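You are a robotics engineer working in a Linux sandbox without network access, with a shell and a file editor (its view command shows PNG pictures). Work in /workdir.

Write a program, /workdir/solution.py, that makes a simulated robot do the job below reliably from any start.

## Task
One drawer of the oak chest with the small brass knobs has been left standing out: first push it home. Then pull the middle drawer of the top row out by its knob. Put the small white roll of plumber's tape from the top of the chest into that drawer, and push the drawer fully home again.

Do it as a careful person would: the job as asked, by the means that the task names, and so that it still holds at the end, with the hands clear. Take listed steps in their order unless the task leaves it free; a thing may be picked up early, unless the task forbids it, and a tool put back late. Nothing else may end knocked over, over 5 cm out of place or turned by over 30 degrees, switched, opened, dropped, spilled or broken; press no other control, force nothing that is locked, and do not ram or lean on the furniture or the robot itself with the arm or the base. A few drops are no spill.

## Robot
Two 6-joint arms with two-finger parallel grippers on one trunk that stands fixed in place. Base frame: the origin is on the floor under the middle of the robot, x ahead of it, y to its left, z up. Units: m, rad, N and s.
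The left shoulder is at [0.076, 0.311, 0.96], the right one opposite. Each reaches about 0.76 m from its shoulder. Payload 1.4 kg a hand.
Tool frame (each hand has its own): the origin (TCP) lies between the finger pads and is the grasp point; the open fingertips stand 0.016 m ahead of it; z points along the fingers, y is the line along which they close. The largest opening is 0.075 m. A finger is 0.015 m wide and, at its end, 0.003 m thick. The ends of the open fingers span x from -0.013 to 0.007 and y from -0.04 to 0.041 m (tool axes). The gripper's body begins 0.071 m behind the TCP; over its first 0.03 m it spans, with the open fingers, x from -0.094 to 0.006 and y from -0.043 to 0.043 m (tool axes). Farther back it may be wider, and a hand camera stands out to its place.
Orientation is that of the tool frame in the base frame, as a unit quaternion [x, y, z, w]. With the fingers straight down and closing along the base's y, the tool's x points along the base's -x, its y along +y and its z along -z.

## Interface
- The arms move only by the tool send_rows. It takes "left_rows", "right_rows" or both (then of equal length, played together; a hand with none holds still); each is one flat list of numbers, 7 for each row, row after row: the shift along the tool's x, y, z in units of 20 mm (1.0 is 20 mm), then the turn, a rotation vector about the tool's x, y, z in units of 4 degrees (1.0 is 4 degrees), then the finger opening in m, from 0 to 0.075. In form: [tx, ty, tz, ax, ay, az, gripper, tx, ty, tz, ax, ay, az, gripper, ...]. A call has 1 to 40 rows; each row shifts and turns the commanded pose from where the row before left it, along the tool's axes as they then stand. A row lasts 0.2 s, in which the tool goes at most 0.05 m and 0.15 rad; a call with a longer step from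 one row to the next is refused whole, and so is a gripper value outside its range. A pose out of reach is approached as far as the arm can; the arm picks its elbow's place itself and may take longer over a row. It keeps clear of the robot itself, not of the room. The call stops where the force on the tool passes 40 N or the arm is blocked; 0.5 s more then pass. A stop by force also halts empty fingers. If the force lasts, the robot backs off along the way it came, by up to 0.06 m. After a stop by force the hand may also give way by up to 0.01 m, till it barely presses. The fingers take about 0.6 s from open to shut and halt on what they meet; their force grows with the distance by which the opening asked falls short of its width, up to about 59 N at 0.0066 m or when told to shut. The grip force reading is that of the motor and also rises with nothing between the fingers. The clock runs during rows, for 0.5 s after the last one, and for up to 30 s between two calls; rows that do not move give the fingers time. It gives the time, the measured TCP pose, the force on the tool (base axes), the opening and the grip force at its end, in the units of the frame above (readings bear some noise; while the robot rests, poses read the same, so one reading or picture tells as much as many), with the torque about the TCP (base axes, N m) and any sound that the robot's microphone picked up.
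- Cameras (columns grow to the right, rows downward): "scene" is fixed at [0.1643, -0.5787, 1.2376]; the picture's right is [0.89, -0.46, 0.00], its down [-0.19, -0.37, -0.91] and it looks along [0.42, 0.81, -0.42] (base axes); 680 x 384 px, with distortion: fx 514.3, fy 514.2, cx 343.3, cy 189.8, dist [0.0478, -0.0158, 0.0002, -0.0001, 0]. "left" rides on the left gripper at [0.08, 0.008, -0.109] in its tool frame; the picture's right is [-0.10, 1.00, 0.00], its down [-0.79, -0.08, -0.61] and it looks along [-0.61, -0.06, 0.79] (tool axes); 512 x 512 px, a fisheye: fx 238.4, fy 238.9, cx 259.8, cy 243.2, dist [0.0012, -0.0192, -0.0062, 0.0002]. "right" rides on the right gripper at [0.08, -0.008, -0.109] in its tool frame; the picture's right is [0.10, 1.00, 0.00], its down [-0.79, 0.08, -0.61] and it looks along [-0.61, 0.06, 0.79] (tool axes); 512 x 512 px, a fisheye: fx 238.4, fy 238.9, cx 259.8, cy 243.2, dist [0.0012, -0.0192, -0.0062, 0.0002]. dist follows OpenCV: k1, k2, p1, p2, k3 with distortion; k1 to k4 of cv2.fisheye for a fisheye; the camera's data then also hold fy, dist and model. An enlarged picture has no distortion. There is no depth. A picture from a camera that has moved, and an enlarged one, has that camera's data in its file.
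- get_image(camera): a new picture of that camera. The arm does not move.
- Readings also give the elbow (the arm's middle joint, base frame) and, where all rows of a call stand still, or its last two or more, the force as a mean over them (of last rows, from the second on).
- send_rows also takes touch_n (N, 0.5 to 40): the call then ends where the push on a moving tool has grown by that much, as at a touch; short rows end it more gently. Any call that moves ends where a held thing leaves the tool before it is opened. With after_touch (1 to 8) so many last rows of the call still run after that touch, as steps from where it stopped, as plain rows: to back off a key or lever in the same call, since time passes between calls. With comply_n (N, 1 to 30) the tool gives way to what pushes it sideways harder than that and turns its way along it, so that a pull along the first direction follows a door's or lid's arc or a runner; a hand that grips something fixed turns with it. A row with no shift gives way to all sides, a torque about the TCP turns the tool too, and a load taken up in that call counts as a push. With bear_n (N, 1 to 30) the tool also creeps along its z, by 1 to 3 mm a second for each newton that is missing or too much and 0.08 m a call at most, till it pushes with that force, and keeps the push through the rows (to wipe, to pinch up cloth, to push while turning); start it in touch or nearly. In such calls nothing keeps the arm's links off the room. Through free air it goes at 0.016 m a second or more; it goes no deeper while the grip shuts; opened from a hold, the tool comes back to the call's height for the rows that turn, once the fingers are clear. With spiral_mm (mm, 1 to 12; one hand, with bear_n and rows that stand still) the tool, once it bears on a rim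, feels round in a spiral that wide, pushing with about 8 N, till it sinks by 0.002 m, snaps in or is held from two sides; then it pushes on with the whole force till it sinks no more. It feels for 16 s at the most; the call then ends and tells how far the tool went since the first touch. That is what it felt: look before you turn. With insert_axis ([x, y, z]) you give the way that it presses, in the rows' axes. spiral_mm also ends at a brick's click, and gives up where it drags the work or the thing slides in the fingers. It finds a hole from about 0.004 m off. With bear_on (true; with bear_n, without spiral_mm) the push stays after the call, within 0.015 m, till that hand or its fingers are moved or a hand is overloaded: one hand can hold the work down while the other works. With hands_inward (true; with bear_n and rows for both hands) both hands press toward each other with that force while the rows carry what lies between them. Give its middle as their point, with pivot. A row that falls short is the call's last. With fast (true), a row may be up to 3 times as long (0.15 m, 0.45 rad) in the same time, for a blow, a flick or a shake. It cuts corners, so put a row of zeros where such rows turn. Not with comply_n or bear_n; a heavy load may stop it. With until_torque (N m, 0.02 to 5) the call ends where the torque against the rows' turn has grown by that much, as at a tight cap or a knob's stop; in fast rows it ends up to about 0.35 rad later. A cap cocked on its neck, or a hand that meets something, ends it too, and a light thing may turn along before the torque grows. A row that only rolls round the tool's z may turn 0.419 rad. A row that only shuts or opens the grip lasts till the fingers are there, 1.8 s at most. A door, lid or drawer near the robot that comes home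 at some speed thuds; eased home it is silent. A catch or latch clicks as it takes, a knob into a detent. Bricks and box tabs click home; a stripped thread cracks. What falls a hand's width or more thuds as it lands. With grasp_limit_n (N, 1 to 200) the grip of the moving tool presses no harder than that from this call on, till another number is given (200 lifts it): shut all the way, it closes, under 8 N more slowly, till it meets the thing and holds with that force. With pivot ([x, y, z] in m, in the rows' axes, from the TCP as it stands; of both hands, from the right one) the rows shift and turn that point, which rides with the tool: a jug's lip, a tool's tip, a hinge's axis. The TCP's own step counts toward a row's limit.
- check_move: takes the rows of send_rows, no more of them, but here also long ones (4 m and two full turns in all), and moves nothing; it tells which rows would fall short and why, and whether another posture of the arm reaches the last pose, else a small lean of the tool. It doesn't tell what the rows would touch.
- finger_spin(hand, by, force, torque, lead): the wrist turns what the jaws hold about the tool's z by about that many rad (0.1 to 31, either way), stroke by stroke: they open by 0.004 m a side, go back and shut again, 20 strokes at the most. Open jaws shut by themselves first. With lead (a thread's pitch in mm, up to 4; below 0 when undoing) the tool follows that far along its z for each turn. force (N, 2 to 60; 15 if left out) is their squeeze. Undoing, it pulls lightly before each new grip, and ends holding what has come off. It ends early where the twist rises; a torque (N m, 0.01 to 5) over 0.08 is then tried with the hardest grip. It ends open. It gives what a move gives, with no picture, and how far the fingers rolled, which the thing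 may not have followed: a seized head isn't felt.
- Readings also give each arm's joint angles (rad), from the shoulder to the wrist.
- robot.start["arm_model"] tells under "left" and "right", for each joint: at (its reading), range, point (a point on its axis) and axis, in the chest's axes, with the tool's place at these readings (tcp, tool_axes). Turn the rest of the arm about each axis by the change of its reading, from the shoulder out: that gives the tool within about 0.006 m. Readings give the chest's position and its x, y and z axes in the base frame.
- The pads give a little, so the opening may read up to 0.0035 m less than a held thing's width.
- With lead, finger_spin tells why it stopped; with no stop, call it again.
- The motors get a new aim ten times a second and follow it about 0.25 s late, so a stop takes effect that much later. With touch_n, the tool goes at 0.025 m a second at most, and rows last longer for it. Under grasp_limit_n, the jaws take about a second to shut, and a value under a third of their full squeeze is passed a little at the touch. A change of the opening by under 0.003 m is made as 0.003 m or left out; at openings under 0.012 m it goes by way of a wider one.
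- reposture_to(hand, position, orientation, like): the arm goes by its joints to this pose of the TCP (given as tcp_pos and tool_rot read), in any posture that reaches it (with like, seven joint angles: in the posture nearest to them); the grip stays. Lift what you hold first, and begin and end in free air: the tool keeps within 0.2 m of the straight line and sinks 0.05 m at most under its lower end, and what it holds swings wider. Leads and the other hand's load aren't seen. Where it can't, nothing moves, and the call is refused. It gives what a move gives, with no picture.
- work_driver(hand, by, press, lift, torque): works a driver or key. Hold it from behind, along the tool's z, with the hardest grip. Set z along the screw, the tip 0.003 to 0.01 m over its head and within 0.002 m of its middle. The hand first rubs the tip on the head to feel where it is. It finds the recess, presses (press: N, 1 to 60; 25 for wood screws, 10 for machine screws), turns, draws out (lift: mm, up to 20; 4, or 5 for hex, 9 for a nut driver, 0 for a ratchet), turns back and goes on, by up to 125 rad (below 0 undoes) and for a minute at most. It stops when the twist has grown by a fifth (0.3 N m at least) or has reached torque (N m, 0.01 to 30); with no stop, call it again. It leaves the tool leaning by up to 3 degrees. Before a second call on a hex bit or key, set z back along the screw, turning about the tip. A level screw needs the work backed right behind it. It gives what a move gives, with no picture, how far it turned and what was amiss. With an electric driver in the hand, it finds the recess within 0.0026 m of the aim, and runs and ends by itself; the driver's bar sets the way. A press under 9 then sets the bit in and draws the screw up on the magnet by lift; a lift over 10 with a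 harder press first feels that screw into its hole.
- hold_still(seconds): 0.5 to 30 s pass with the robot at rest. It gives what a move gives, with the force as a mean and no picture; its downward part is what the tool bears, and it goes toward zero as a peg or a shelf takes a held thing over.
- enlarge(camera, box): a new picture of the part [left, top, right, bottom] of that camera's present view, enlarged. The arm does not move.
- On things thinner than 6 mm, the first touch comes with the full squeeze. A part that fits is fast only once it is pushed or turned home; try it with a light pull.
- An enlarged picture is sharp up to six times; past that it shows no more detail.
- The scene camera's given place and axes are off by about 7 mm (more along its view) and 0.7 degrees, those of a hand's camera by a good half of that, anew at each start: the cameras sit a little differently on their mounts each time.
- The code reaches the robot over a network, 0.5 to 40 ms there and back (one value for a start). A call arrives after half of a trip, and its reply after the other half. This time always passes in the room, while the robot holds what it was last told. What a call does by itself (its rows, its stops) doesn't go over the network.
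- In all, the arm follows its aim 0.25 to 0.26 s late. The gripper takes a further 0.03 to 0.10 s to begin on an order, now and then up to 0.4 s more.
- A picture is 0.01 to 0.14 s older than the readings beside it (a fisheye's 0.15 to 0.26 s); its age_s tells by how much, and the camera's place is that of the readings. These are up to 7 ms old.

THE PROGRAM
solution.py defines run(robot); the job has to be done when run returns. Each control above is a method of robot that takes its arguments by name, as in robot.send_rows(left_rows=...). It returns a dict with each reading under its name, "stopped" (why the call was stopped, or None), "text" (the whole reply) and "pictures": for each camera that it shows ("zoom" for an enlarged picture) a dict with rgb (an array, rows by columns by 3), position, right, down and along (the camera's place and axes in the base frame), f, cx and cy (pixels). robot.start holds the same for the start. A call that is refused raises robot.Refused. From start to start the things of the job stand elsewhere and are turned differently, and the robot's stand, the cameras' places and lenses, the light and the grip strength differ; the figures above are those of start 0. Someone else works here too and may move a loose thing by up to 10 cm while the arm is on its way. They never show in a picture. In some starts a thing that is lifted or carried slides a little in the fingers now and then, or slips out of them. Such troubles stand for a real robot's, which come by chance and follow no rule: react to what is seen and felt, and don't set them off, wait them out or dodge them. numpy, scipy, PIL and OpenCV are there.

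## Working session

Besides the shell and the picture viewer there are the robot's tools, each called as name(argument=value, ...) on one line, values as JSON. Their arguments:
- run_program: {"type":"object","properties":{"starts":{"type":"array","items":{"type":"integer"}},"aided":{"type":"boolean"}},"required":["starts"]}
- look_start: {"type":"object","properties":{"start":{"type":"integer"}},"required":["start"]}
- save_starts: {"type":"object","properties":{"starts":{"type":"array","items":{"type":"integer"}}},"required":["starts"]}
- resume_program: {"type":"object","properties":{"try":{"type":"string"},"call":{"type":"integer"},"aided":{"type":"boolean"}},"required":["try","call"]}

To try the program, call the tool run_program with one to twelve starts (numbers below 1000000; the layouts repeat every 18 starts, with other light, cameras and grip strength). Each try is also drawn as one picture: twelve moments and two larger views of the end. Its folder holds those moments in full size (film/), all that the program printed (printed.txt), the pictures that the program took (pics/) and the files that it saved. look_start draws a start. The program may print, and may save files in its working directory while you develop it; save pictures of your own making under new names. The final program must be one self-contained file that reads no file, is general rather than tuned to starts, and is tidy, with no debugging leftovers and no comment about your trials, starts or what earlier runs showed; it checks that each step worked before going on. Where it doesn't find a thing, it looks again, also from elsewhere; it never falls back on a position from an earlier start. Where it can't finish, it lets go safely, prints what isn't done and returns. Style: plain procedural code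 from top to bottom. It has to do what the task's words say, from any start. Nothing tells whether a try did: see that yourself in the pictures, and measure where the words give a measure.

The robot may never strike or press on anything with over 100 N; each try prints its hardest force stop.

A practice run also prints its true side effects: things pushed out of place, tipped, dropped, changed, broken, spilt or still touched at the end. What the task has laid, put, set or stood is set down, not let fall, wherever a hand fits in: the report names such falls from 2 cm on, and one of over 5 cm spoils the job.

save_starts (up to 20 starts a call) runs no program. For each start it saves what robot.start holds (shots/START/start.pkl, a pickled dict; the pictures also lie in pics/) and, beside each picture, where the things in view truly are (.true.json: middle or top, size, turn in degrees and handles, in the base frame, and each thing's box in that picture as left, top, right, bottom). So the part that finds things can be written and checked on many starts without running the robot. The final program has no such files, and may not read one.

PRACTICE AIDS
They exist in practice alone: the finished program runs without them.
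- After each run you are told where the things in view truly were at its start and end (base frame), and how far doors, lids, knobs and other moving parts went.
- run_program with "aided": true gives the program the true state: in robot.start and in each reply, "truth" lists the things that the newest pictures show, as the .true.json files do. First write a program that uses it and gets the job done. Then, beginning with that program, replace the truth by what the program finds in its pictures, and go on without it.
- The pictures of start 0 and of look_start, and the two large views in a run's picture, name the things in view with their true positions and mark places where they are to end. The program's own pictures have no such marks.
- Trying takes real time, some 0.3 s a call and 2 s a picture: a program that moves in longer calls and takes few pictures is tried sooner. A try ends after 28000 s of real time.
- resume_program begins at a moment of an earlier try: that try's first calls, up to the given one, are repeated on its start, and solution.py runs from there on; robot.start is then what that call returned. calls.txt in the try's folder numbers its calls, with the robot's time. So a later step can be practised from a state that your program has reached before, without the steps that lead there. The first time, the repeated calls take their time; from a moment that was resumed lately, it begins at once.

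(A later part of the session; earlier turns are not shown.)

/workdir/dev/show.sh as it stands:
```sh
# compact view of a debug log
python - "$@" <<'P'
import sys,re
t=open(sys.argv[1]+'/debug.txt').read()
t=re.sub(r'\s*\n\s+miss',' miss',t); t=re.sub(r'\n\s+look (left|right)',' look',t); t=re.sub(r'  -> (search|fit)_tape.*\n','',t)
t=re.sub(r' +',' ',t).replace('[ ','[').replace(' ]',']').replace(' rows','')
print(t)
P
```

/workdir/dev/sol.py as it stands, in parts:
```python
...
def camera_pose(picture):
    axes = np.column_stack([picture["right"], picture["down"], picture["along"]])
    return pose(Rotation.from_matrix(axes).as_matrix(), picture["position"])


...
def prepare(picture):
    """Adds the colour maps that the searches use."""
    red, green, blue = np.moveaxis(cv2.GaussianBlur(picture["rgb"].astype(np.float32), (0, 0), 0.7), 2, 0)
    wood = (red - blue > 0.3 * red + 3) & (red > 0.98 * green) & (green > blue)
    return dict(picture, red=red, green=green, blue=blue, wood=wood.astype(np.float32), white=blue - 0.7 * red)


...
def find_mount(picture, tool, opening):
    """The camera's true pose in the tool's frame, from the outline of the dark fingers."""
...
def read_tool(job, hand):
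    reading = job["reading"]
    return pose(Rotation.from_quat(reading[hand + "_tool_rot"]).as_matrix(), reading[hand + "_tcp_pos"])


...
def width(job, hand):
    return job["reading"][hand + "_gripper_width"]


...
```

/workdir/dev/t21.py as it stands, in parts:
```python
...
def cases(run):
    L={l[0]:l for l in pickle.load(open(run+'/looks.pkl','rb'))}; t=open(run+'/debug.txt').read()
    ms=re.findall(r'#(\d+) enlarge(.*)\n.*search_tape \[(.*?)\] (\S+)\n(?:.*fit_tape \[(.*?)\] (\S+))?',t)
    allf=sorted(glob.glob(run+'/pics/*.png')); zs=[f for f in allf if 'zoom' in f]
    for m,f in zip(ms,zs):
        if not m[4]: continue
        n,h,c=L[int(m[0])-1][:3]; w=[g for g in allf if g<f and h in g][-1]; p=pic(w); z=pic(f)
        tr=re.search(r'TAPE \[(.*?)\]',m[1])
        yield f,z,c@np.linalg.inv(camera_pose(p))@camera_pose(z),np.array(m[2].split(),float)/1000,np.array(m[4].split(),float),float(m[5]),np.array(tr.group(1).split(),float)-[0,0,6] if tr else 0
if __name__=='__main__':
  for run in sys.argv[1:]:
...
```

```bash
cd /workdir && sh dev/show.sh runs/015_start39 | sed -n '/== put_tape_away/,$p' | cut -c1-230
```

```text
== put_tape_away 
 #37 get_image look labels 16 used [0. -0.1 0. 0. -0. 0.]
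 -> find_tape [172. -70. 860.]
 -> plan_release <[-65.8 -4.8 768.8] h80 t35 r-0> 0.7382
 -> plan_release <[-72.9 -5.7 764.4] h90 t45 r0> 0.5475
 -> plan_grasp right <[169.8 -73.8 877.9] h60 t38 r-0>
== take_tape right <[169.8 -73.8 877.9] h60 t38 r-0> [172. -70. 860.]
== travel left <[-421.5 51.9 1031.8] h73 t16 r2>
 #38 64.9 l 12 <[-413.3 54.4 1032.2] h73 t17 r1> w75.0 F[-2.4 -2.5 -1.8] miss [8.2 2.6 0.4 -0. -1.5 0.3] slack 0.26
 #39 66.0 l 1 <[-422.5 51.6 1031.8] h73 t16 r2> w75.0 F[1.1 0.7 1.7] miss [-1. -0.3 0. -0.2 -0.1 -0.1] slack 0.25
== travel right <[134.8 -134.4 937.9] h60 t38 r-0>
 #40 70.0 r 15 <[134.6 -133.9 938.9] h60 t38 r0> w75.0 F[-7.8 -4.2 -0.5] miss [-0.3 0.5 1. 0.4 -0.2 0.2] slack 0.45
 #41 get_image look labels 0 UNUSED [0. 0. 0. 0. 0. 0.]
 #42 enlarge 
 -> take_tape False
 #43 get_image look labels 0 UNUSED [0. 0. 0. 0. 0. 0.]
== travel right <[-16.7 -74.7 979.6] h30 t50 r-0>
 #44 72.6 r 6 <[-16.1 -71.4 979.] h31 t50 r0> w75.0 F[-4.4 -5.4 -2.8] miss [0.6 3.3 -0.6 0.2 0.1 0.5] slack 0.11
 #45 get_image look labels 0 UNUSED [0. 0. 0. 0. 0. 0.]
 -> find_tape [130. -127. 860.]
 -> plan_release <[-64.9 -23.9 764.4] h90 t35 r0> 0.8665
 -> plan_release <[-72.9 -23.8 767.1] h90 t40 r-0> 0.5110
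 -> plan_grasp right <[128.8 -127.7 878.4] h30 t28 r0>
== take_tape right <[128.8 -127.7 878.4] h30 t28 r0> [130. -127. 860.]
== travel right <[68.2 -162.7 938.4] h30 t28 r0>
 #46 77.2 r 5 <[70.4 -165.2 934.1] h29 t28 r-1> w75.0 F[6.1 3.2 1.4] miss [2.1 -2.6 -4.3 -0.6 -0.1 -0.9] slack 0.37
 #47 78.3 r 1 <[68. -162.6 939.2] h30 t28 r0> w75.0 F[1.7 1. -1.] miss [-0.2 0.1 0.8 0.2 -0.1 0.1] slack 0.37
 #48 get_image look labels 0 UNUSED [0. 0. 0. 0. 0. 0.]
 #49 enlarge 
 -> sight_tape [147.1 -122.5 863.]
 #50 81.3 r 9 <[136.3 -129. 915.6] h30 t29 r0> w75.0 F[-6.4 -2.5 -2.5] miss [-0.9 -0.9 4.2 0.6 -0.5 -0.1] slack 0.21
 #51 82.5 r 1 <[137.5 -127.3 911.5] h30 t28 r-0> w75.0 F[-6.3 -3.5 -1.7] miss [0.2 0.8 0.1 -0.3 0.2 0.4] slack 0.18
 #52 get_image look labels 0 UNUSED [0. 0. 0. 0. 0. 0.]
 #53 enlarge 
 -> sight_tape [156.1 -124.3 863.6]
 #54 84.5 r 4 <[156.4 -124.8 899.1] h30 t27 r-0> w75.0 F[-8.1 -4.3 -1.5] miss [1.4 0.2 -2.9 -0.4 0.5 0.2] slack 0.16
 #55 85.6 r 1 <[154.4 -123.9 896.6] h30 t28 r-0> w75.0 F[4.8 1.8 0.7] miss [-0.6 1.1 -5.4 -0.3 0.4 0.3] slack 0.17
 #56 86.8 r 1 <[154.2 -126.4 898.] h30 t27 r-0> w75.0 F[6.7 2.9 0.2] miss [-0.7 -1.5 -4. -0.6 0.4 0.] slack 0.17
 #57 87.9 r 1 <[155.2 -125. 904.2] h30 t28 r-0> w75.0 F[0.6 0.1 -0.8] miss [0.3 -0.1 2.2 -0.1 -0.2 -0.1] slack 0.17
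 #58 89.7 r 4 <[155.9 -125.7 892.9] h30 t29 r0> w74.9 F[2.3 1.2 3.1] miss [1. -0.8 10.9 0.6 -0.3 -0.1] slack 0.21
 #59 91.0 r 2 <[154.9 -125.8 891.9] h30 t29 r1> w74.8 F[3.2 2.8 6.6] miss [-0.1 -0.8 9.9 0.8 -0.4 -0.1] slack 0.23
 #60 95.6 r 3 <[155.6 -116.5 890.1] h30 t30 r2> w0.0 F[-4.9 -2.3 1.9] 
== let_go right 0.0750
 #61 97.7 r 3 <[168.8 -144.2 892.9] h28 t29 r-4> w74.3 F[-3. -3.2 5.] 
 #62 99.3 r 3 <[158.7 -127.5 906.1] h30 t29 r-0> w74.8 F[-7.2 -4. -1.8] miss [-10.1 16.6 -13.9 3.1 2. 1.4] slack 0.18
 -> take_tape False
 #63 get_image look labels 0 UNUSED [0. 0. 0. 0. 0. 0.]
 -> find_tape [142. -121. 860.]
 -> plan_release <[-64.9 -24.1 765.3] h90 t35 r0> 0.8443
 -> plan_release <[-72.9 -23.8 767.1] h90 t40 r-0> 0.5110
 -> plan_grasp right <[141. -121.9 878.4] h40 t28 r0>
== take_tape right <[141. -121.9 878.4] h40 t28 r0> [142. -121. 860.]
== travel right <[87.4 -166.9 938.4] h40 t28 r0>
 #64 103.9 r 3 <[83.7 -162.6 937.9] h40 t27 r1> w74.8 F[4. 3.3 1.2] miss [-3.6 4.2 -0.5 0.2 1. 0.2] slack 0.39
 #65 105.1 r 1 <[84.5 -167.2 935.3] h40 t28 r1> w74.8 F[4.9 3.7 0.7] miss [-2.9 -0.4 -3.1 0.1 0.7 -0.1] slack 0.41
 #66 get_image look labels 0 UNUSED [0. 0. 0. 0. 0. 0.]
 #67 enlarge 
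 -> take_tape False
 #68 get_image look labels 0 UNUSED [0. 0. 0. 0. 0. 0.]
== travel right <[-16.7 -74.7 979.6] h30 t50 r-0>
 #69 107.5 r 5 <[-21.9 -78.6 978.9] h31 t50 r0> w74.8 F[-4.1 -6.8 -1.5] miss [-5.2 -3.8 -0.7 0.4 0.2 0.9] slack 0.16
 #70 108.6 r 1 <[-16.5 -74.9 979.5] h30 t50 r-0> w74.8 F[-3.3 -6.1 -2.2] miss [0.2 -0.2 -0.1 -0.5 -0.1 0.3] slack 0.10
 #71 get_image look labels 0 UNUSED [0. 0. 0. 0. 0. 0.]
 -> find_tape [115. -124. 860.]
 -> plan_release <[-64.9 -23.7 763.5] h90 t35 r0> 0.8893
 -> plan_release <[-72.9 -23.8 767.1] h90 t40 r-0> 0.5110
 -> plan_grasp right <[113.8 -124.7 878.4] h30 t28 r0>
== take_tape right <[113.8 -124.7 878.4] h30 t28 r0> [115. -124. 860.]
== travel right <[53.2 -159.7 938.4] h30 t28 r0>
 #72 114.5 r 4 <[51.1 -160.5 937.1] h30 t28 r-1> w74.8 F[8.4 7.3 1.2] miss [-2.1 -0.9 -1.3 -0.7 -0.1 -0.3] slack 0.35
 #73 get_image look labels 0 UNUSED [0. 0. 0. 0. 0. 0.]
 #74 enlarge 
 -> sight_tape [133.3 -120.4 861.5]
 #75 117.7 r 9 <[122.5 -127.4 912.] h30 t28 r-0> w74.8 F[-7.4 -4.2 -2.8] miss [-1. -1.4 2.1 0. -0.2 0.1] slack 0.22
 #76 get_image look labels 0 UNUSED [0. 0. 0. 0. 0. 0.]
 #77 enlarge 
 -> sight_tape [139. -122.5 863.6]
 #78 119.7 r 4 <[138.6 -120.2 902.7] h30 t28 r0> w74.8 F[-6.7 -3.5 -1.9] miss [0.7 3. 0.7 0.4 -0. -0.2] slack 0.18
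 #79 120.9 r 1 <[138.3 -122.5 898.9] h30 t28 r-0> w74.8 F[3.8 2.5 0.] miss [0.4 0.7 -3.1 -0.1 -0.1 0.2] slack 0.19
 #80 122.0 r 1 <[138.5 -122.9 901.9] h30 t28 r0> w74.8 F[-2.2 -0.5 -1.9] miss [0.6 0.2 -0.1 -0. 0.3 0.1] slack 0.19
 #81 123.8 r 4 <[137.2 -121.8 892.7] h30 t29 r1> w74.6 F[5.2 4. 3.6] miss [-0.6 1.4 10.7 0.9 -0.2 0.1] slack 0.23
 #82 125.1 r 2 <[138.5 -121.8 891.4] h30 t29 r1> w74.6 F[-1.2 1.1 5.3] miss [0.6 1.4 9.4 0.9 -0.1 -0.] slack 0.23
 #83 129.5 r 3 <[138.8 -116.2 889.4] h30 t29 r2> w0.0 F[-1.7 0.5 2.4] 
== let_go right 0.0750
 #84 131.4 r 3 <[152.5 -144.5 892.4] h29 t28 r-4> w74.5 F[2.4 -1.2 8.8] 
 #85 133.0 r 3 <[147.2 -127.3 912.3] h30 t29 r-0> w75.0 F[-6.4 -4.9 -2.] miss [-5.3 17.3 -7.7 3.6 1.1 1.1] slack 0.18
 -> take_tape False
 #86 get_image look labels 0 UNUSED [0. 0. 0. 0. 0. 0.]
 -> find_tape [118. -124. 860.]
 -> plan_release <[-64.9 -23.7 763.5] h90 t35 r0> 0.8893
 -> plan_release <[-72.9 -23.8 767.1] h90 t40 r-0> 0.5110
 -> plan_grasp right <[116.8 -124.7 878.4] h30 t28 r0>
== take_tape right <[116.8 -124.7 878.4] h30 t28 r0> [118. -124. 860.]
== travel right <[56.2 -159.7 938.4] h30 t28 r0>
 #87 137.8 r 4 <[46.6 -158.7 934.8] h30 t27 r0> w75.0 F[5.9 4.7 -0.3] miss [-9.6 1. -3.6 -0.4 1. 0.2] slack 0.36
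 #88 139.2 r 2 <[53. -160.3 937.2] h30 t28 r0> w75.0 F[2.4 3.5 1.9] miss [-3.2 -0.6 -1.2 -0.1 0.4 -0.] slack 0.36
 #89 get_image look labels 0 UNUSED [0. 0. 0. 0. 0. 0.]
 #90 enlarge 
 -> sight_tape [112.6 -122.8 860.9]
 #91 142.1 r 7 <[104.5 -129.5 912.] h30 t28 r0> w75.0 F[-6.9 -2.8 -2.2] miss [1.7 -1.1 2.7 0.6 -0.2 -0.2] slack 0.26
 #92 143.2 r 1 <[103. -128.9 909.5] h30 t28 r-0> w75.0 F[-5.5 -4.3 -2.7] miss [0.2 -0.4 0.2 -0.2 0.1 0.2] slack 0.25
 #93 get_image look labels 0 UNUSED [0. 0. 0. 0. 0. 0.]
 #94 enlarge 
 -> sight_tape [115.9 -123.7 861.2]
 #95 145.1 r 3 <[117.1 -123.6 900.8] h30 t28 r0> w75.0 F[-5.1 -2.5 -0.7] miss [2.4 0.8 1.2 0.1 -0.1 -0.] slack 0.23
 #96 146.2 r 1 <[115.8 -122.8 901.6] h30 t28 r0> w75.0 F[1.5 1.6 0.2] miss [1. 1.5 2. 0.3 -0.2 0.1] slack 0.23
 #97 147.3 r 1 <[113.7 -125.4 898.1] h30 t28 r-0> w75.0 F[1.9 1.5 -0.3] miss [-1. -1.1 -1.5 -0.4 0.1 0.1] slack 0.24
 #98 148.5 r 1 <[116.6 -123. 898.8] h30 t28 r0> w75.0 F[-6.2 -4.1 -2.9] miss [1.9 1.4 -0.8 0.4 -0.2 -0.1] slack 0.24
 #99 150.2 r 4 <[114.7 -121.9 890.8] h30 t29 r1> w74.6 F[0.9 0.4 6.1] miss [-0. 2.5 11.2 1. -0.2 -0.1] slack 0.26
 #100 151.6 r 2 <[116. -122.6 890.2] h30 t29 r1> w74.8 F[1.8 3.2 10.4] miss [1.2 1.8 10.6 1. -0.3 -0.1] slack 0.27
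 #101 156.0 r 3 <[114.4 -113.5 888.4] h30 t29 r3> w0.0 F[-1.7 0.6 4.3] 
== let_go right 0.0750
 #102 158.3 r 3 <[129. -141.8 891.] h30 t29 r-3> w74.3 F[-5.8 -5.3 7.1] 
 #103 159.8 r 3 <[121.6 -128.6 900.5] h30 t28 r-1> w74.8 F[-5.6 -4. -1.3] miss [-7.5 13.2 -19.5 1.9 1.8 0.4] slack 0.23
 -> take_tape False
 #104 get_image look labels 0 UNUSED [0. 0. 0. 0. 0. 0.]
 -> find_tape [97. -118. 860.]
 -> plan_release <[-64.9 -22.3 764.2] h90 t30 r0> 0.9255
 -> plan_release <[-72.9 -23.8 767.1] h90 t40 r-0> 0.5110
 -> plan_grasp left <[93.9 -118. 878.2] h-0 t34 r0>
== take_tape left <[93.9 -118. 878.2] h-0 t34 r0> [97. -118. 860.]
== travel right <[193.5 -563. 1030.] h15 t15 r-0>
 #105 168.1 r 16 <[191.4 -560.1 1020.7] h15 t13 r-0> w74.8 F[-1.9 0.7 -1.8] miss [-2.2 2.9 -9.3 -0.9 1.5 0.2] slack 0.27
 #106 169.3 r 1 <[193. -563.6 1027.3] h15 t14 r0> w74.8 F[0.6 1.9 -1.7] miss [-0.6 -0.6 -2.7 -0.2 1.1 -0.1] slack 0.25
== travel left <[23.9 -118. 938.2] h-0 t34 r0>
 #107 173.5 l 16 <[21.2 -118.4 935.6] h-0 t33 r0> w75.0 F[-3.3 2.9 -0.9] miss [-2.6 -0.4 -2.6 0.4 0.7 -0.1] slack 0.45
 #108 get_image look labels 5 used [-2. 2.9 -1.8 0.5 0.4 0.1]
 #109 enlarge 
 -> take_tape False
 #110 get_image look labels 5 used [-0.3 0.1 -0.1 0.1 0. 0.1]
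 -> find_tape [82. -163. 860.]
 -> plan_release <[-64.9 -21.9 762.4] h90 t30 r0> 0.9949
 -> plan_release <[-59.5 -23.4 768.4] h80 t41 r-10> 0.5203
 -> plan_grasp left <[80.1 -163. 878.4] h-0 t30 r0>
== take_tape left <[80.1 -163. 878.4] h-0 t30 r0> [82. -163. 860.]
== travel left <[10.1 -163. 938.4] h-0 t30 r0>
 #111 179.3 l 2 <[11.8 -164.4 935.7] h-0 t30 r-1> w75.0 F[0.9 0. -1.6] miss [1.7 -1.4 -2.6 -0.5 -0.2 -0.4] slack 0.45
 #112 get_image look labels 6 used [-1. -0.7 -0.9 0.5 0.2 -0.]
 #113 enlarge 
 -> sight_tape [83.5 -162.4 860.9]
 #114 182.2 l 7 <[74.4 -162.1 915.2] h-0 t30 r-1> w75.0 F[-2.8 3. -0.8] miss [2.9 0.3 6. -0.7 -0.4 -0.2] slack 0.24
 #115 183.4 l 1 <[71.6 -161.3 906.2] h0 t30 r0> w75.0 F[4.5 -3.7 -0.2] miss [0. 1.1 -3.1 0. 0.3 0.2] slack 0.26
 #116 184.5 l 1 <[71.7 -164. 909.8] h-0 t30 r0> w75.0 F[4. -3.8 0.1] miss [0.2 -1.6 0.6 0.2 -0.1 -0.2] slack 0.26
 #117 get_image look labels 3 used [-0.5 1. -2.5 0.4 0.4 0.1]
 #118 enlarge 
 -> sight_tape [83.8 -162.4 860.]
 #119 186.7 l 3 <[80.8 -162.4 902.2] h0 t30 r-0> w75.0 F[-4.9 4.9 -0.4] miss [-1.1 0. 3.8 -0. -0. 0.] slack 0.23
 #120 187.8 l 1 <[81. -163.3 899.] h-0 t30 r-0> w75.0 F[-1.5 1.3 1.1] miss [-0.9 -0.9 0.6 -0.1 0.1 -0.1] slack 0.23
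 #121 189.6 l 4 <[82.1 -161.6 879.] h0 t30 r-0> w75.0 F[1.1 -1.8 4.5] miss [0.3 0.8 0.6 -0.1 0.2 0.2] slack 0.26
 #122 192.1 l 3 <[82.6 -161.7 879.] h0 t30 r-0> w50.9 F[-0.8 1. 2.8] 
 #123 193.9 l 4 <[79.7 -162.8 903.1] h-0 t29 r0> w50.9 F[-5.4 4.7 -1.1] miss [-2.1 -0.4 -10.2 0.3 0.9 -0.3] slack 0.21
 #124 195.2 l 2 <[79.7 -161.8 912.3] h0 t29 r-0> w50.9 F[0.9 -1.1 -1.7] miss [-2.1 0.6 -1.1 -0.1 0.6 0.2] slack 0.19
 -> take_tape True
== set_into_drawer left
 -> plan_release <[-65.5 -21.2 763.1] h90 t30 r0> 0.9961
== travel left <[-65.5 -21.2 922.1] h90 t30 r0> 0.0800
 #125 202.7 l 15 <[-58.7 -25.3 923.5] h90 t29 r-2> w50.9 F[5.1 -2.6 0.5] miss [6.9 -4.1 1.4 -1.1 -1.5 -0.1] slack 0.42
 #126 203.8 l 1 <[-68.3 -21.2 923.5] h90 t30 r1> w50.9 F[2.7 -2.3 0.] miss [-2.7 0. 1.4 -0.3 0.6 -0.] slack 0.41
 #127 205.6 l 4 <[-66.8 -22.2 886.4] h90 t30 r-0> w50.9 F[0.7 0.6 1.9] miss [-1.3 -1. 2. 0. -0.1 0.1] slack 0.48
 #128 207.3 l 4 <[-68.4 -21.2 845.7] h90 t30 r0> w50.9 F[-0.4 -0.6 1.9] miss [-2.8 0. -0.9 -0.1 0.5 0.3] slack 0.53
 #129 209.1 l 4 <[-66. -22.6 806.9] h90 t30 r0> w50.9 F[-0.2 0.1 1.1] miss [-0.4 -1.4 -1.9 -0.1 0.3 -0.2] slack 0.55
 #130 210.8 l 4 <[-65.3 -20.7 769.2] h90 t30 r0> w50.9 F[-0.8 -0.8 1.3] miss [0.2 0.5 -1.9 -0. 0.1 0.] slack 0.57
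 #131 212.4 l 3 <[-66. -21.1 757.1] h90 t30 r0> w50.9 F[-0.5 -0.5 1.7] miss [-0.7 -0.4 -2.1 0.1 -0. -0.] slack 0.58
 #132 214.0 l 3 <[-65.7 -19.4 753.1] h90 t30 r0> w50.9 F[-3. 1. 5.3] miss [-0.4 1.3 6. 0.1 0. -0.2] slack 0.58
== let_go left 0.0600
 #133 216.1 l 3 <[-65.9 -19.9 753.6] h90 t30 r0> w59.9 F[-0.4 -0.2 -0.2] 
 #134 217.7 l 3 <[-68.9 -19.1 776.4] h90 t30 r1> w59.9 F[-0.2 0.4 -2.5] miss [-2.9 0.8 -10.4 -0.2 0.4 0.4] slack 0.57
 #135 219.4 l 4 <[-65.5 -19. 818.7] h90 t30 r1> w59.9 F[1.2 0.4 -2.2] miss [0.4 0.9 -1.4 -0.1 0.5 -0.1] slack 0.54
 #136 221.0 l 3 <[-64.2 -19. 855.2] h90 t30 r-0> w59.9 F[0.4 -0.2 -2.3] miss [1.7 0.9 1.7 0. -0.3 0.2] slack 0.51
 #137 222.5 l 3 <[-64.8 -19.9 889.3] h89 t30 r-0> w59.9 F[1.3 0.5 -2.4] miss [1.2 0.1 2.6 0.2 -0.4 -0.2] slack 0.48
 #138 224.1 l 3 <[-65.6 -18.2 923.8] h90 t30 r-0> w59.9 F[0.1 0.3 -1.9] miss [0.3 1.7 3.8 0.2 -0.6 0.2] slack 0.43
 #139 get_image look labels 1 used [0.7 -0.1 -0.4 -0.1 0.3 -0.1]
 -> find_tape [-65.9 -18. 736.]
== push_home 1
 -> plan_push left <[-204. 60. 784.8] h-0 t70 r0> <[-17.1 60. 784.8] h-0 t70 r0>
== travel left <[-252. 60. 784.8] h-0 t70 r0>
 #140 229.8 l 19 <[-250.7 67.2 790.8] h1 t70 r2> w0.0 F[0.3 1. 4.1] miss [1.3 7.2 5.9 2.4 -0.1 0.8] slack 0.16
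 #141 230.9 l 1 <[-251.9 62. 786.3] h1 t70 r0> w0.0 F[-1.2 -1.7 1.6] miss [0.1 2. 1.5 0.4 -0.1 0.5] slack 0.14
 #142 get_image look labels 11 used [1.3 -0.8 1.5 -0. -0.4 -0.1]
 #143 233.1 l 4 <[-212.3 57.6 785.7] h-0 t70 r-0> w0.0 F[-2.2 0.5 3.1] miss [-0.3 -2.4 0.8 -0.2 -0.3 -0.2] slack 0.22
 #144 235.3 l 6 <[-171.3 59.7 783.] h0 t70 r-2> w0.0 F[-6.1 3.9 4.4] miss [-6. -0.3 -1.9 -1.8 0.4 0.3] slack 0.32
 #145 237.7 l 7 <[-120.7 60. 782.7] h1 t70 r-0> w0.0 F[-6.4 3. 4.4] miss [-2.2 -0. -2.2 -0.4 0.4 0.5] slack 0.45
 #146 240.0 l 7 <[-73. 60.1 782.6] h-0 t70 r-0> w0.0 F[-7.2 3.1 4.4] miss [-1.2 0.1 -2.2 -0.1 0.4 -0.2] slack 0.52
 #147 242.4 l 7 <[-26.2 60. 783.4] h0 t69 r-1> w0.0 F[-6.2 4.3 2.1] miss [-1.1 -0. -1.4 -0.5 0.7 0.1] slack 0.60
 #148 243.5 l 1 <[-25.4 59.6 783.1] h-0 t70 r-1> w0.0 F[-3.4 3.3 4.2] miss [-0.3 -0.4 -1.8 -0.5 0.2 -0.] slack 0.59
 #149 245.9 l 7 <[-21.6 60. 782.7] h0 t69 r-0> w0.0 F[-8.4 3.4 4.] miss [-2.2 0. -2.2 -0.3 0.6 0.3] slack 0.61
 #150 248.2 l 7 <[-15.8 60.2 782.6] h0 t70 r0> w0.0 F[-8.1 4.4 3.2] miss [-0.2 0.2 -2.2 0. 0.4 0.3] slack 0.62
 #151 250.6 l 7 <[-15.3 60. 781.3] h0 t69 r-1> w0.0 F[-14.2 6.5 7.3] miss [-5.5 0. -3.5 -0.9 0.9 0.3] slack 0.62
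 #152 252.2 l 3 <[-20.7 58.1 770.4] h1 t67 r-3> w0.0 F[-2.3 0.6 2.7] miss [11.5 -1.6 4.7 1.6 -2. -0.9] slack 0.62
 #153 253.9 l 4 <[-90.2 57. 765.7] h2 t67 r-4> w0.0 F[3.4 -0.9 -3.2] miss [0.4 -1.1 -4.8 -0.4 0.8 0.5] slack 0.52
 #154 get_image look labels 9 used [-0.1 -0.7 -0.1 -0.1 -0. -0.1]
 -> measure_drawer 0.0000
== travel left <[-412.6 52.8 1033.1] h72 t16 r1>
 #155 258.4 l 15 <[-413.7 53.5 1031.] h73 t17 r0> w0.0 F[-2.3 -2.1 -2.9] miss [-1.1 0.7 -2.1 0.6 -1. 0.7] slack 0.27
```

```bash
cd /workdir && for s in 48 49 50 42; do echo "#### $s"; sh dev/show.sh runs/015_start$s | grep -E '^==|->|\[.[a-z]|left the|stopp' | grep -v "travel\|plan_release" | cut -c1-200; done
```

```text
#### 48
 -> find_open_drawer 0
== push_home 0
 -> plan_push right <[-135.5 152.6 784.8] h15 t70 r0> <[-16.5 152.6 784.8] h15 t70 r0>
 -> measure_drawer 0.0000
== pull_out 
 -> plan_pull right <[-26. 0. 764.5] h-0 t60 r0> 0.1900
 -> measure_drawer 0.1906
== put_tape_away 
 -> find_tape [109. 128. 860.]
 -> plan_grasp None None
== drag_nearer [109. 128. 860.]
 -> plan_drag left <[99.7 133.4 875.4] h-120 t42 r42> [-53.5 -3.6 0.]
 -> sight_tape [129.1 146.3 864.8]
 -> sight_tape [123.7 158.3 874.1]
 -> find_tape [112. 146. 860.]
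 -> plan_grasp None None
== drag_nearer [112. 146. 860.]
 -> plan_drag left <[102.7 151.4 875.4] h-120 t42 r42> [-56.5 4.8 0.]
 -> sight_tape [109.9 151.4 865.1]
 -> sight_tape [108.7 151.7 867.5]
 -> find_tape [73. 149. 860.]
 -> plan_grasp left <[66.5 150.2 877.1] h-10 t46 r0>
== take_tape left <[66.5 150.2 877.1] h-10 t46 r0> [73. 149. 860.]
 -> sight_tape [68.8 155.3 860.]
 -> sight_tape [70. 154.7 861.2]
 -> take_tape True
== set_into_drawer left
== let_go left 0.0600
 -> find_tape [-54.6 15. 736.]
== push_home 1
 -> plan_push left <[-207.7 -60. 784.8] h-0 t70 r0> <[-17.1 -60. 784.8] h-0 t70 r0>
 #114 193.0 l 7 <[-9.8 -62.8 784.7] h-0 t70 r0> w0.0 F[-15.2 6.3 6.7] ['heard: thud'] miss [-3.8 -2.8 -0.1 0.5 0.3 -0.3] slack 0.36
 -> measure_drawer 0.0000
#### 49
 -> find_open_drawer 0
== push_home 0
 -> plan_push right <[-137.1 157. 784.8] h-0 t70 r0> <[-17.1 157. 784.8] h-0 t70 r0>
 -> measure_drawer 0.0000
== pull_out 
 -> plan_pull right <[-26. 0. 764.5] h-0 t60 r0> 0.1900
 -> measure_drawer 0.1911
== put_tape_away 
 -> find_tape [145. -79. 860.]
 -> plan_grasp None None
== drag_nearer [145. -79. 860.]
 -> plan_drag right <[133.8 -83.1 874.4] h110 t48 r-48> [-104.5 4.4 0.]
 -> sight_tape [156.4 -81.7 864.8]
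 -> sight_tape [156.7 -82.6 863.]
 -> find_tape [70. -79. 860.]
 -> plan_grasp right <[62.8 -79. 876.9] h-0 t48 r0>
== take_tape right <[62.8 -79. 876.9] h-0 t48 r0> [70. -79. 860.]
 -> sight_tape [59.8 -76.3 858.8]
 -> sight_tape [61.6 -77.8 857.3]
 -> take_tape True
== set_into_drawer right
== let_go right 0.0600
 -> find_tape [-61.1 -21. 736.]
== push_home 1
 -> plan_push right <[-208.2 -60. 784.8] h-0 t70 r0> <[-17.1 -60. 784.8] h-0 t70 r0>
 -> measure_drawer 0.0000
#### 50
 -> find_open_drawer 0
== push_home 0
 -> plan_push right <[-137.1 157. 784.8] h-0 t70 r0> <[-17.1 157. 784.8] h-0 t70 r0>
 #14 30.9 r 8 <[-10.5 154. 781.] h-0 t69 r-1> w0.0 F[-14.9 -6.2 3.2] ['heard: thud'] miss [-2.5 -3. -3.8 -1.1 0.9 -0.1] slack 0.21
 -> measure_drawer 0.0000
== pull_out 
 -> plan_pull right <[-26. 0. 764.5] h-0 t60 r0> 0.1900
 -> measure_drawer 0.1894
== put_tape_away 
 -> find_tape [49. 122. 860.]
 -> plan_grasp left <[43.3 124.1 877.4] h-20 t44 r0>
== take_tape left <[43.3 124.1 877.4] h-20 t44 r0> [49. 122. 860.]
 -> sight_tape [51.7 124.1 859.7]
 -> take_tape False
 -> find_tape [82. 65. 860.]
 -> plan_grasp None None
== drag_nearer [82. 65. 860.]
 -> plan_drag left <[73.8 71.9 875.4] h-130 t42 r42> [-38.4 42. 0.]
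 -> sight_tape [84.7 56. 861.2]
 -> sight_tape [85. 55.4 861.2]
 -> find_tape [52. 86. 860.]
 -> plan_grasp left <[44.4 87.3 876.6] h-10 t50 r0>
== take_tape left <[44.4 87.3 876.6] h-10 t50 r0> [52. 86. 860.]
 -> sight_tape [53.5 87.5 858.8]
 -> sight_tape [52.9 87.2 858.8]
 -> take_tape True
== set_into_drawer left
== let_go left 0.0600
 -> find_tape [-53.4 18. 736.]
== push_home 1
 -> plan_push left <[-206.5 -60. 784.8] h-0 t70 r0> <[-17.1 -60. 784.8] h-0 t70 r0>
 #117 202.3 l 7 <[-14.9 -58.3 782.5] h0 t70 r1> w0.0 F[-17.5 5.6 2.3] ['heard: thud'] miss [-3.4 1.7 -2.4 0.8 0.4 0.1] slack 0.28
 -> measure_drawer 0.0000
#### 42
 -> find_open_drawer 0
== push_home 0
 -> plan_push right <[-138.1 157. 784.8] h-0 t70 r0> <[-17.1 157. 784.8] h-0 t70 r0>
 #12 22.4 r 7 <[-13.7 158.9 784.6] h0 t70 r-0> w0.0 F[-10.4 -5.1 4.2] ['heard: thud'] miss [-0.5 1.9 -0.2 -0.2 0. 0.3] slack 0.38
 -> measure_drawer 0.0000
== pull_out 
 -> plan_pull right <[-30. -0.7 764.5] h20 t60 r0> 0.1900
 -> measure_drawer 0.1931
== put_tape_away 
 -> find_tape [208. -37. 860.]
 -> plan_grasp None None
== drag_nearer [208. -37. 860.]
 -> plan_drag right <[196.5 -43.6 872.9] h120 t56 r-56> [-151.7 -66.8 0.]
 -> sight_tape [214.9 -34.9 864.5]
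 -> sight_tape [217. -60.7 868.7]
 -> find_tape [142. -85. 860.]
 -> plan_grasp right <[134.4 -86.3 876.6] h10 t50 r0>
== take_tape right <[134.4 -86.3 876.6] h10 t50 r0> [142. -85. 860.]
 -> sight_tape [136.3 -89.8 860.9]
```

```bash
cd /workdir && ls runs/015_start39/pics | grep png | tr '\n' ' '; python - <<'P'
from PIL import Image
import glob,os
d='/workdir/runs/015_start39/pics/'
fs=sorted(glob.glob(d+'*.png'))
fs=[f for f in fs if 'right' in f or 'zoom' in f][:16]
W=Image.new('RGB',(4*400,4*400))
from PIL import ImageDraw
for i,f in enumerate(fs):
    im=Image.open(f).convert('RGB').resize((400,400)); ImageDraw.Draw(im).text((5,5),os.path.basename(f),fill=(255,255,0)); W.paste(im,(i%4*400,i//4*400))
W.save('/tmp/m.png')
P
```

```text
000_left.png 000_right.png 000_scene.png 002_left.png 006_left.png 020_left.png 023_left.png 029_left.png 042_left.png 045_left.png 046_left.png 052_right.png 053_zoom.png 054_right.png 056_right.png 060_right.png 061_zoom.png 065_right.png 066_zoom.png 078_right.png 082_right.png 083_zoom.png 084_right.png 087_right.png 090_right.png 091_zoom.png 093_right.png 094_zoom.png 105_right.png 109_right.png 110_zoom.png 113_right.png 114_zoom.png 126_right.png 131_left.png 132_zoom.png 133_left.png 136_left.png 137_zoom.png 141_left.png 142_zoom.png 166_left.png 170_left.png 183_left.png 
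```

View /tmp/m.png

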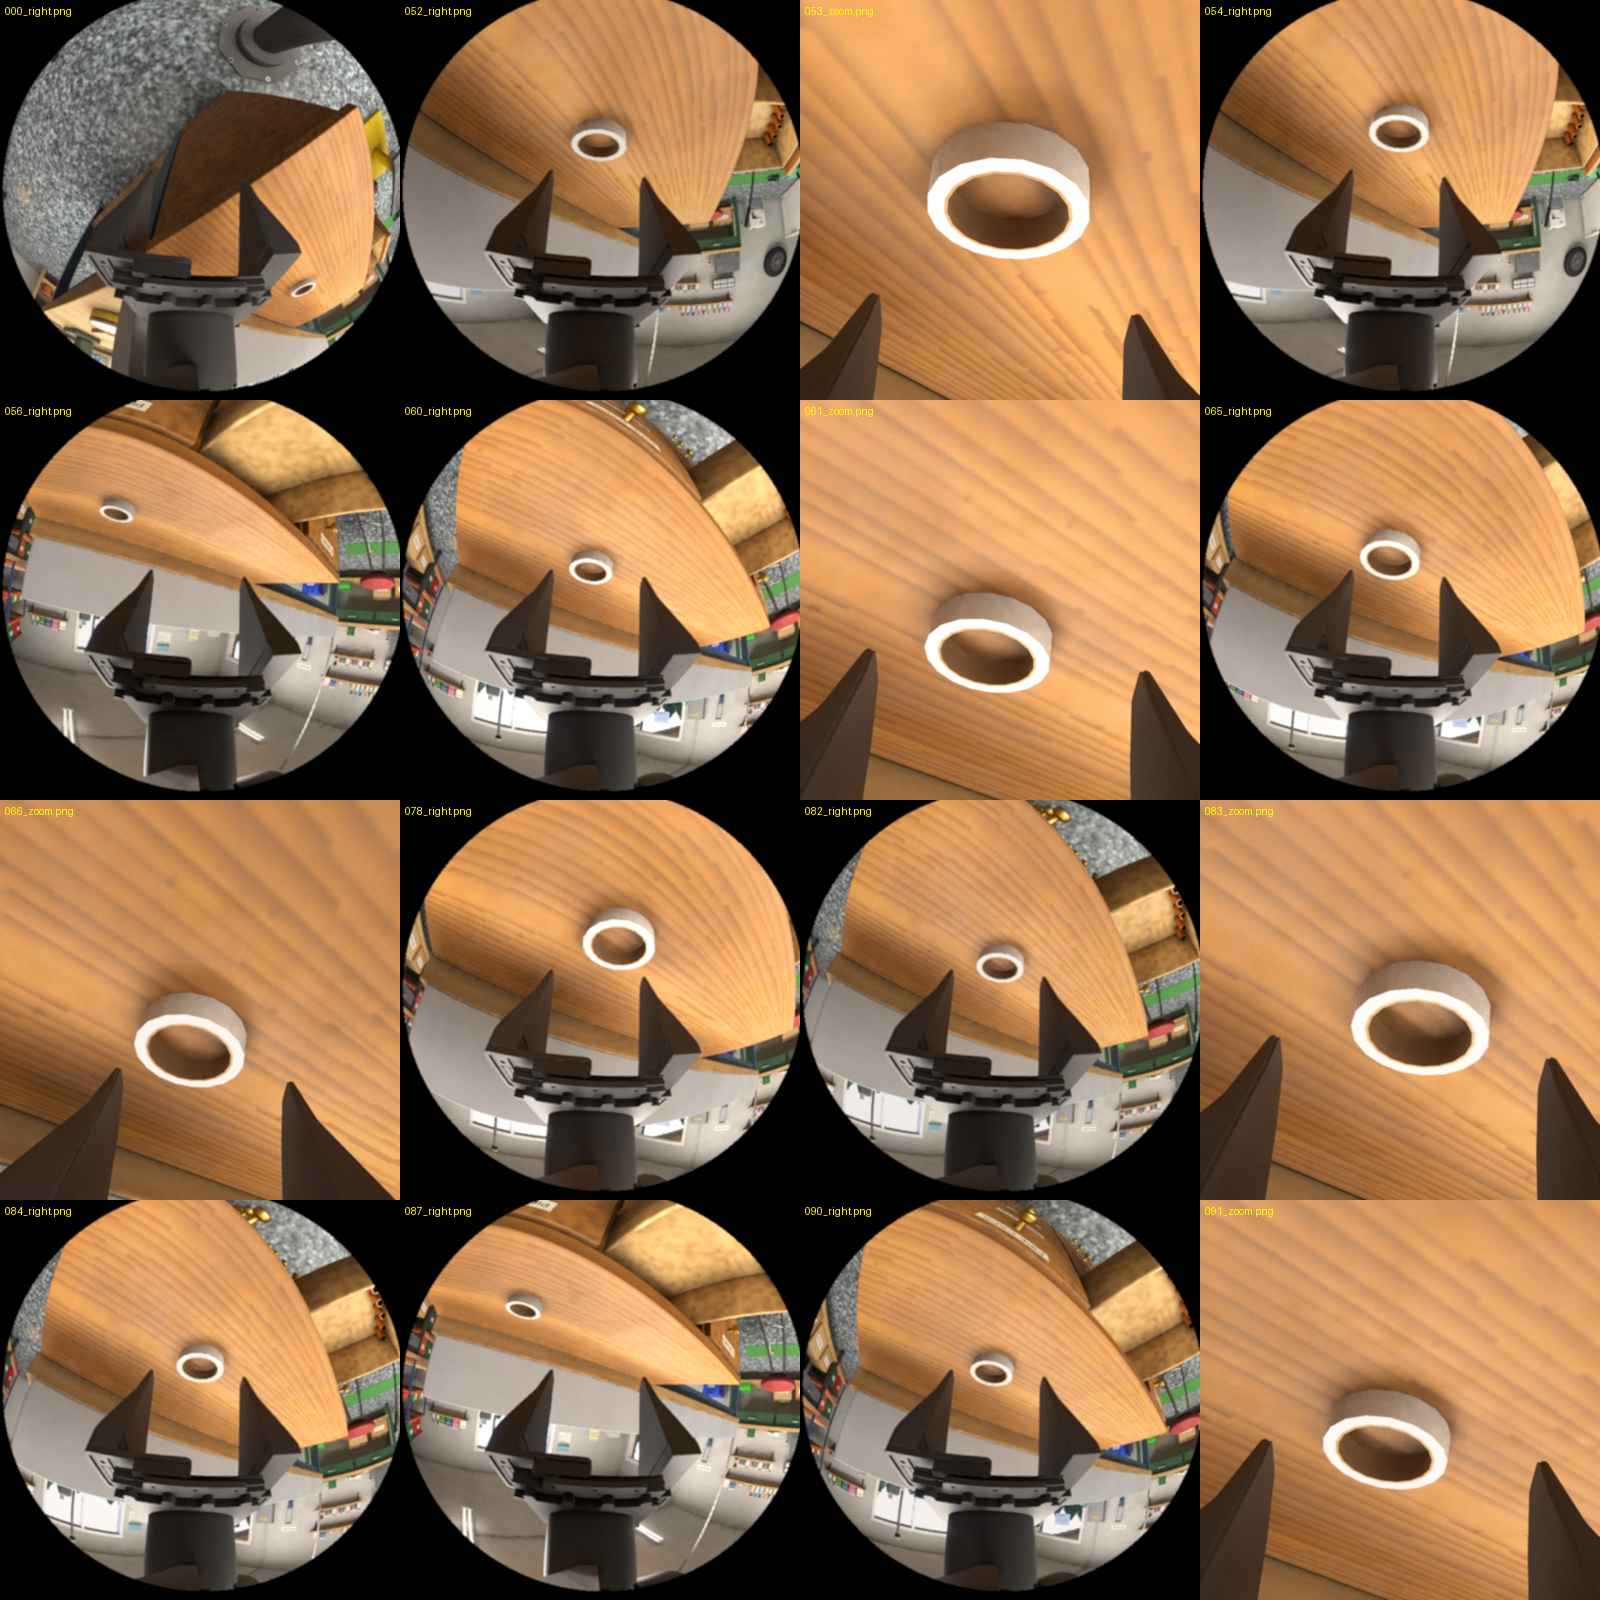

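```bash
cd /workdir/dev && cat t21.py; cat lib0.py | head -30; cat > t23.py <<'P'
from sol import *
import pickle,json,glob,sys,os
from PIL import Image
np.set_printoptions(precision=1,suppress=True,linewidth=250)
def pic(f):
    j=json.load(open(f.replace('.png','.json'))); j['rgb']=np.array(Image.open(f).convert('RGB')); return prepare(j)
def runlooks(d):
    L=pickle.load(open(d+'/looks.pkl','rb'))
    fs=[f for f in sorted(glob.glob(d+'/pics/*.png')) if not os.path.basename(f).startswith('000')]
    out=[];k=0
    for f in fs:
        if 'zoom' in f: out[-1]['zoom']=f
        elif k<len(L):
            n,hand,c,o,mount,load,r=L[k]; k+=1
            out.append(dict(n=n,hand=hand,c=c,out=o,mount=mount,r=r,f=f))
    return out
if __name__=='__main__':
  for l in runlooks(sys.argv[1]):
    p=pic(l['f']); h=l['hand']; job=dict(reading=l['r']); T=read_tool(job,h)
    m=find_mount(p,T,width(job,h)); nom=np.linalg.inv(T)@camera_pose(p)
    print(l['n'],h,os.path.basename(l['f']),'w%.0f'%(1000*width(job,h)),'used',1000*(l['mount']-nom)[:3,3],'here',1000*(m-nom)[:3,3])
P
python t23.py ../runs/015_start39
```

```text
from sol import *
import pickle,glob,json,sys,re
from PIL import Image
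np.set_printoptions(precision=1,suppress=True,linewidth=250)
def pic(f):
    d=json.load(open(f[:-4]+'.json')); d['rgb']=np.array(Image.open(f).convert('RGB')); return prepare(d)
def cases(run):
    L={l[0]:l for l in pickle.load(open(run+'/looks.pkl','rb'))}; t=open(run+'/debug.txt').read()
    ms=re.findall(r'#(\d+) enlarge(.*)\n.*search_tape \[(.*?)\] (\S+)\n(?:.*fit_tape \[(.*?)\] (\S+))?',t)
    allf=sorted(glob.glob(run+'/pics/*.png')); zs=[f for f in allf if 'zoom' in f]
    for m,f in zip(ms,zs):
        if not m[4]: continue
        n,h,c=L[int(m[0])-1][:3]; w=[g for g in allf if g<f and h in g][-1]; p=pic(w); z=pic(f)
        tr=re.search(r'TAPE \[(.*?)\]',m[1])
        yield f,z,c@np.linalg.inv(camera_pose(p))@camera_pose(z),np.array(m[2].split(),float)/1000,np.array(m[4].split(),float),float(m[5]),np.array(tr.group(1).split(),float)-[0,0,6] if tr else 0
if __name__=='__main__':
  for run in sys.argv[1:]:
    for f,z,c,s,old,sc,tr in cases(run):
        a,s1=fit_tape(z,c,s); b,s2=fit_tape(z,c,a)
        print(f[8:],'search',1000*s-tr,'old',old-tr,'%.2f'%sc,'fit',1000*a-tr,'%.2f'%s1,'again',1000*b-tr,'%.2f'%s2, z['rgb'].shape)
import numpy as np, cv2, pickle, json
from scipy.spatial.transform import Rotation as Rot
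def axes(p): return np.column_stack([p['right'],p['down'],p['along']])
def proj_cam(p,X):
    X=np.atleast_2d(X); fy=p.get('fy',p['f']); m=p.get('model')
    if m=='fisheye':
        r=np.hypot(X[:,0],X[:,1])+1e-12; th=np.arctan2(r,X[:,2]); k=p['dist']; t2=th*th
        s=th*(1+t2*(k[0]+t2*(k[1]+t2*(k[2]+t2*k[3]))))/r
        x,y=X[:,0]*s,X[:,1]*s
    else:
        x,y=X[:,0]/X[:,2],X[:,1]/X[:,2]
        if m=='radial':
            k=p['dist']; r2=x*x+y*y; s=1+r2*(k[0]+r2*(k[1]+r2*k[4]))
            x,y=x*s+2*k[2]*x*y+k[3]*(r2+2*x*x),y*s+k[2]*(r2+2*y*y)+2*k[3]*x*y
    return np.column_stack([p['cx']+p['f']*x,p['cy']+fy*y])
def proj(p,X): return proj_cam(p,(np.atleast_2d(X)-p['position'])@axes(p))
def rays_cam(p,uv):
    uv=np.atleast_2d(uv).astype(float); x=(uv[:,0]-p['cx'])/p['f']; y=(uv[:,1]-p['cy'])/p.get('fy',p['f']); m=p.get('model')
    if m=='fisheye':
        rd=np.hypot(x,y)+1e-12; th=rd.copy(); k=p['dist']
        for _ in range(12):
            t2=th*th; th=rd/(1+t2*(k[0]+t2*(k[1]+t2*(k[2]+t2*k[3]))))
        return np.column_stack([x/rd*np.sin(th),y/rd*np.sin(th),np.cos(th)])
    if m=='radial':
        K=np.array([[p['f'],0,p['cx']],[0,p['fy'],p['cy']],[0,0,1]])
        u=cv2.undistortPoints(uv[:,None],K,np.array(p['dist']))[:,0]; x,y=u.T
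    d=np.column_stack([x,y,np.ones_like(x)]); return d/np.linalg.norm(d,axis=1)[:,None]
def rays(p,uv): return rays_cam(p,uv)@axes(p).T
def hit(p,uv,ax,val):
    d=rays(p,uv); return p['position']+d*((val-p['position'][ax])/d[:,ax])[:,None]
2 left 002_left.png w75 used [ 5.  -1.7 -8.4] here [ 5.1 -1.5 -8.7]
5 left 006_left.png w0 used [ 4.7 -1.6 -8.6] here [  8.4  -1.2 -13.5]
16 left 020_left.png w0 used [ 5.  -1.9 -8.6] here [-0.3 -2.1  1.8]
18 left 023_left.png w50 used [ 4.8 -1.9 -8.4] here [ 4.2 -1.5 -7.8]
23 left 029_left.png w50 used [ 4.9 -1.4 -8.5] here [ 4.8 -1.5 -9.3]
33 left 042_left.png w50 used [ 4.8 -1.5 -8.7] here [ 4.8 -1.5 -9. ]
36 left 045_left.png w50 used [ 4.8 -1.6 -8.6] here [ 4.2 -1.8 -7.8]
37 left 046_left.png w50 used [ 4.8 -1.6 -8.6] here [ 4.2 -1.8 -7.8]
41 right 052_right.png w75 used [5.9 3.4 0.7] here [ 7.2  3.  -3.6]
43 right 054_right.png w75 used [6.  3.5 0.8] here [ 6.9  3.  -3. ]
45 right 056_right.png w75 used [5.8 3.3 0.6] here [ 7.2  3.  -3.6]
48 right 060_right.png w75 used [5.8 3.6 0.6] here [ 6.9  3.3 -3.6]
52 right 065_right.png w75 used [6.  3.9 0.7] here [ 7.5  3.6 -3.9]
63 right 078_right.png w75 used [5.9 3.4 1. ] here [ 6.9  3.  -3.3]
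66 right 082_right.png w75 used [6.  3.6 0.8] here [ 7.2  3.3 -3.6]
68 right 084_right.png w75 used [6.  3.6 0.8] here [ 7.2  3.3 -3.9]
71 right 087_right.png w75 used [5.7 3.7 0.6] here [ 7.2  3.3 -3.9]
73 right 090_right.png w75 used [6.2 3.8 0.7] here [ 7.2  3.6 -3.6]
76 right 093_right.png w75 used [6.  3.3 0.7] here [ 6.9  3.  -3.3]
86 right 105_right.png w75 used [5.7 3.1 0.5] here [ 7.2  3.  -4.2]
89 right 109_right.png w75 used [5.7 3.3 0.7] here [ 6.9  3.  -3.3]
93 right 113_right.png w75 used [5.9 3.2 1. ] here [ 7.2  3.  -3.6]
104 right 126_right.png w75 used [5.8 3.5 0.7] here [ 7.2  3.3 -3.9]
108 left 131_left.png w75 used [ 4.9 -1.7 -8.3] here [ 5.1 -1.8 -9. ]
110 left 133_left.png w75 used [ 4.9 -1.7 -8.3] here [ 5.1 -1.8 -8.7]
112 left 136_left.png w75 used [ 5.  -1.6 -8.5] here [ 5.1 -1.5 -9. ]
117 left 141_left.png w75 used [ 4.9 -2.2 -8.6] here [ 5.1 -1.8 -9.3]
139 left 166_left.png w60 used [ 4.8 -1.5 -8.1] here [ 4.5 -1.5 -7.8]
142 left 170_left.png w0 used [ 4.7 -1.8 -8.4] here [  7.8  -1.2 -12. ]
154 left 183_left.png w0 used [ 4.7 -1.9 -8.5] here [ 6.3 -1.5 -9.3]
```

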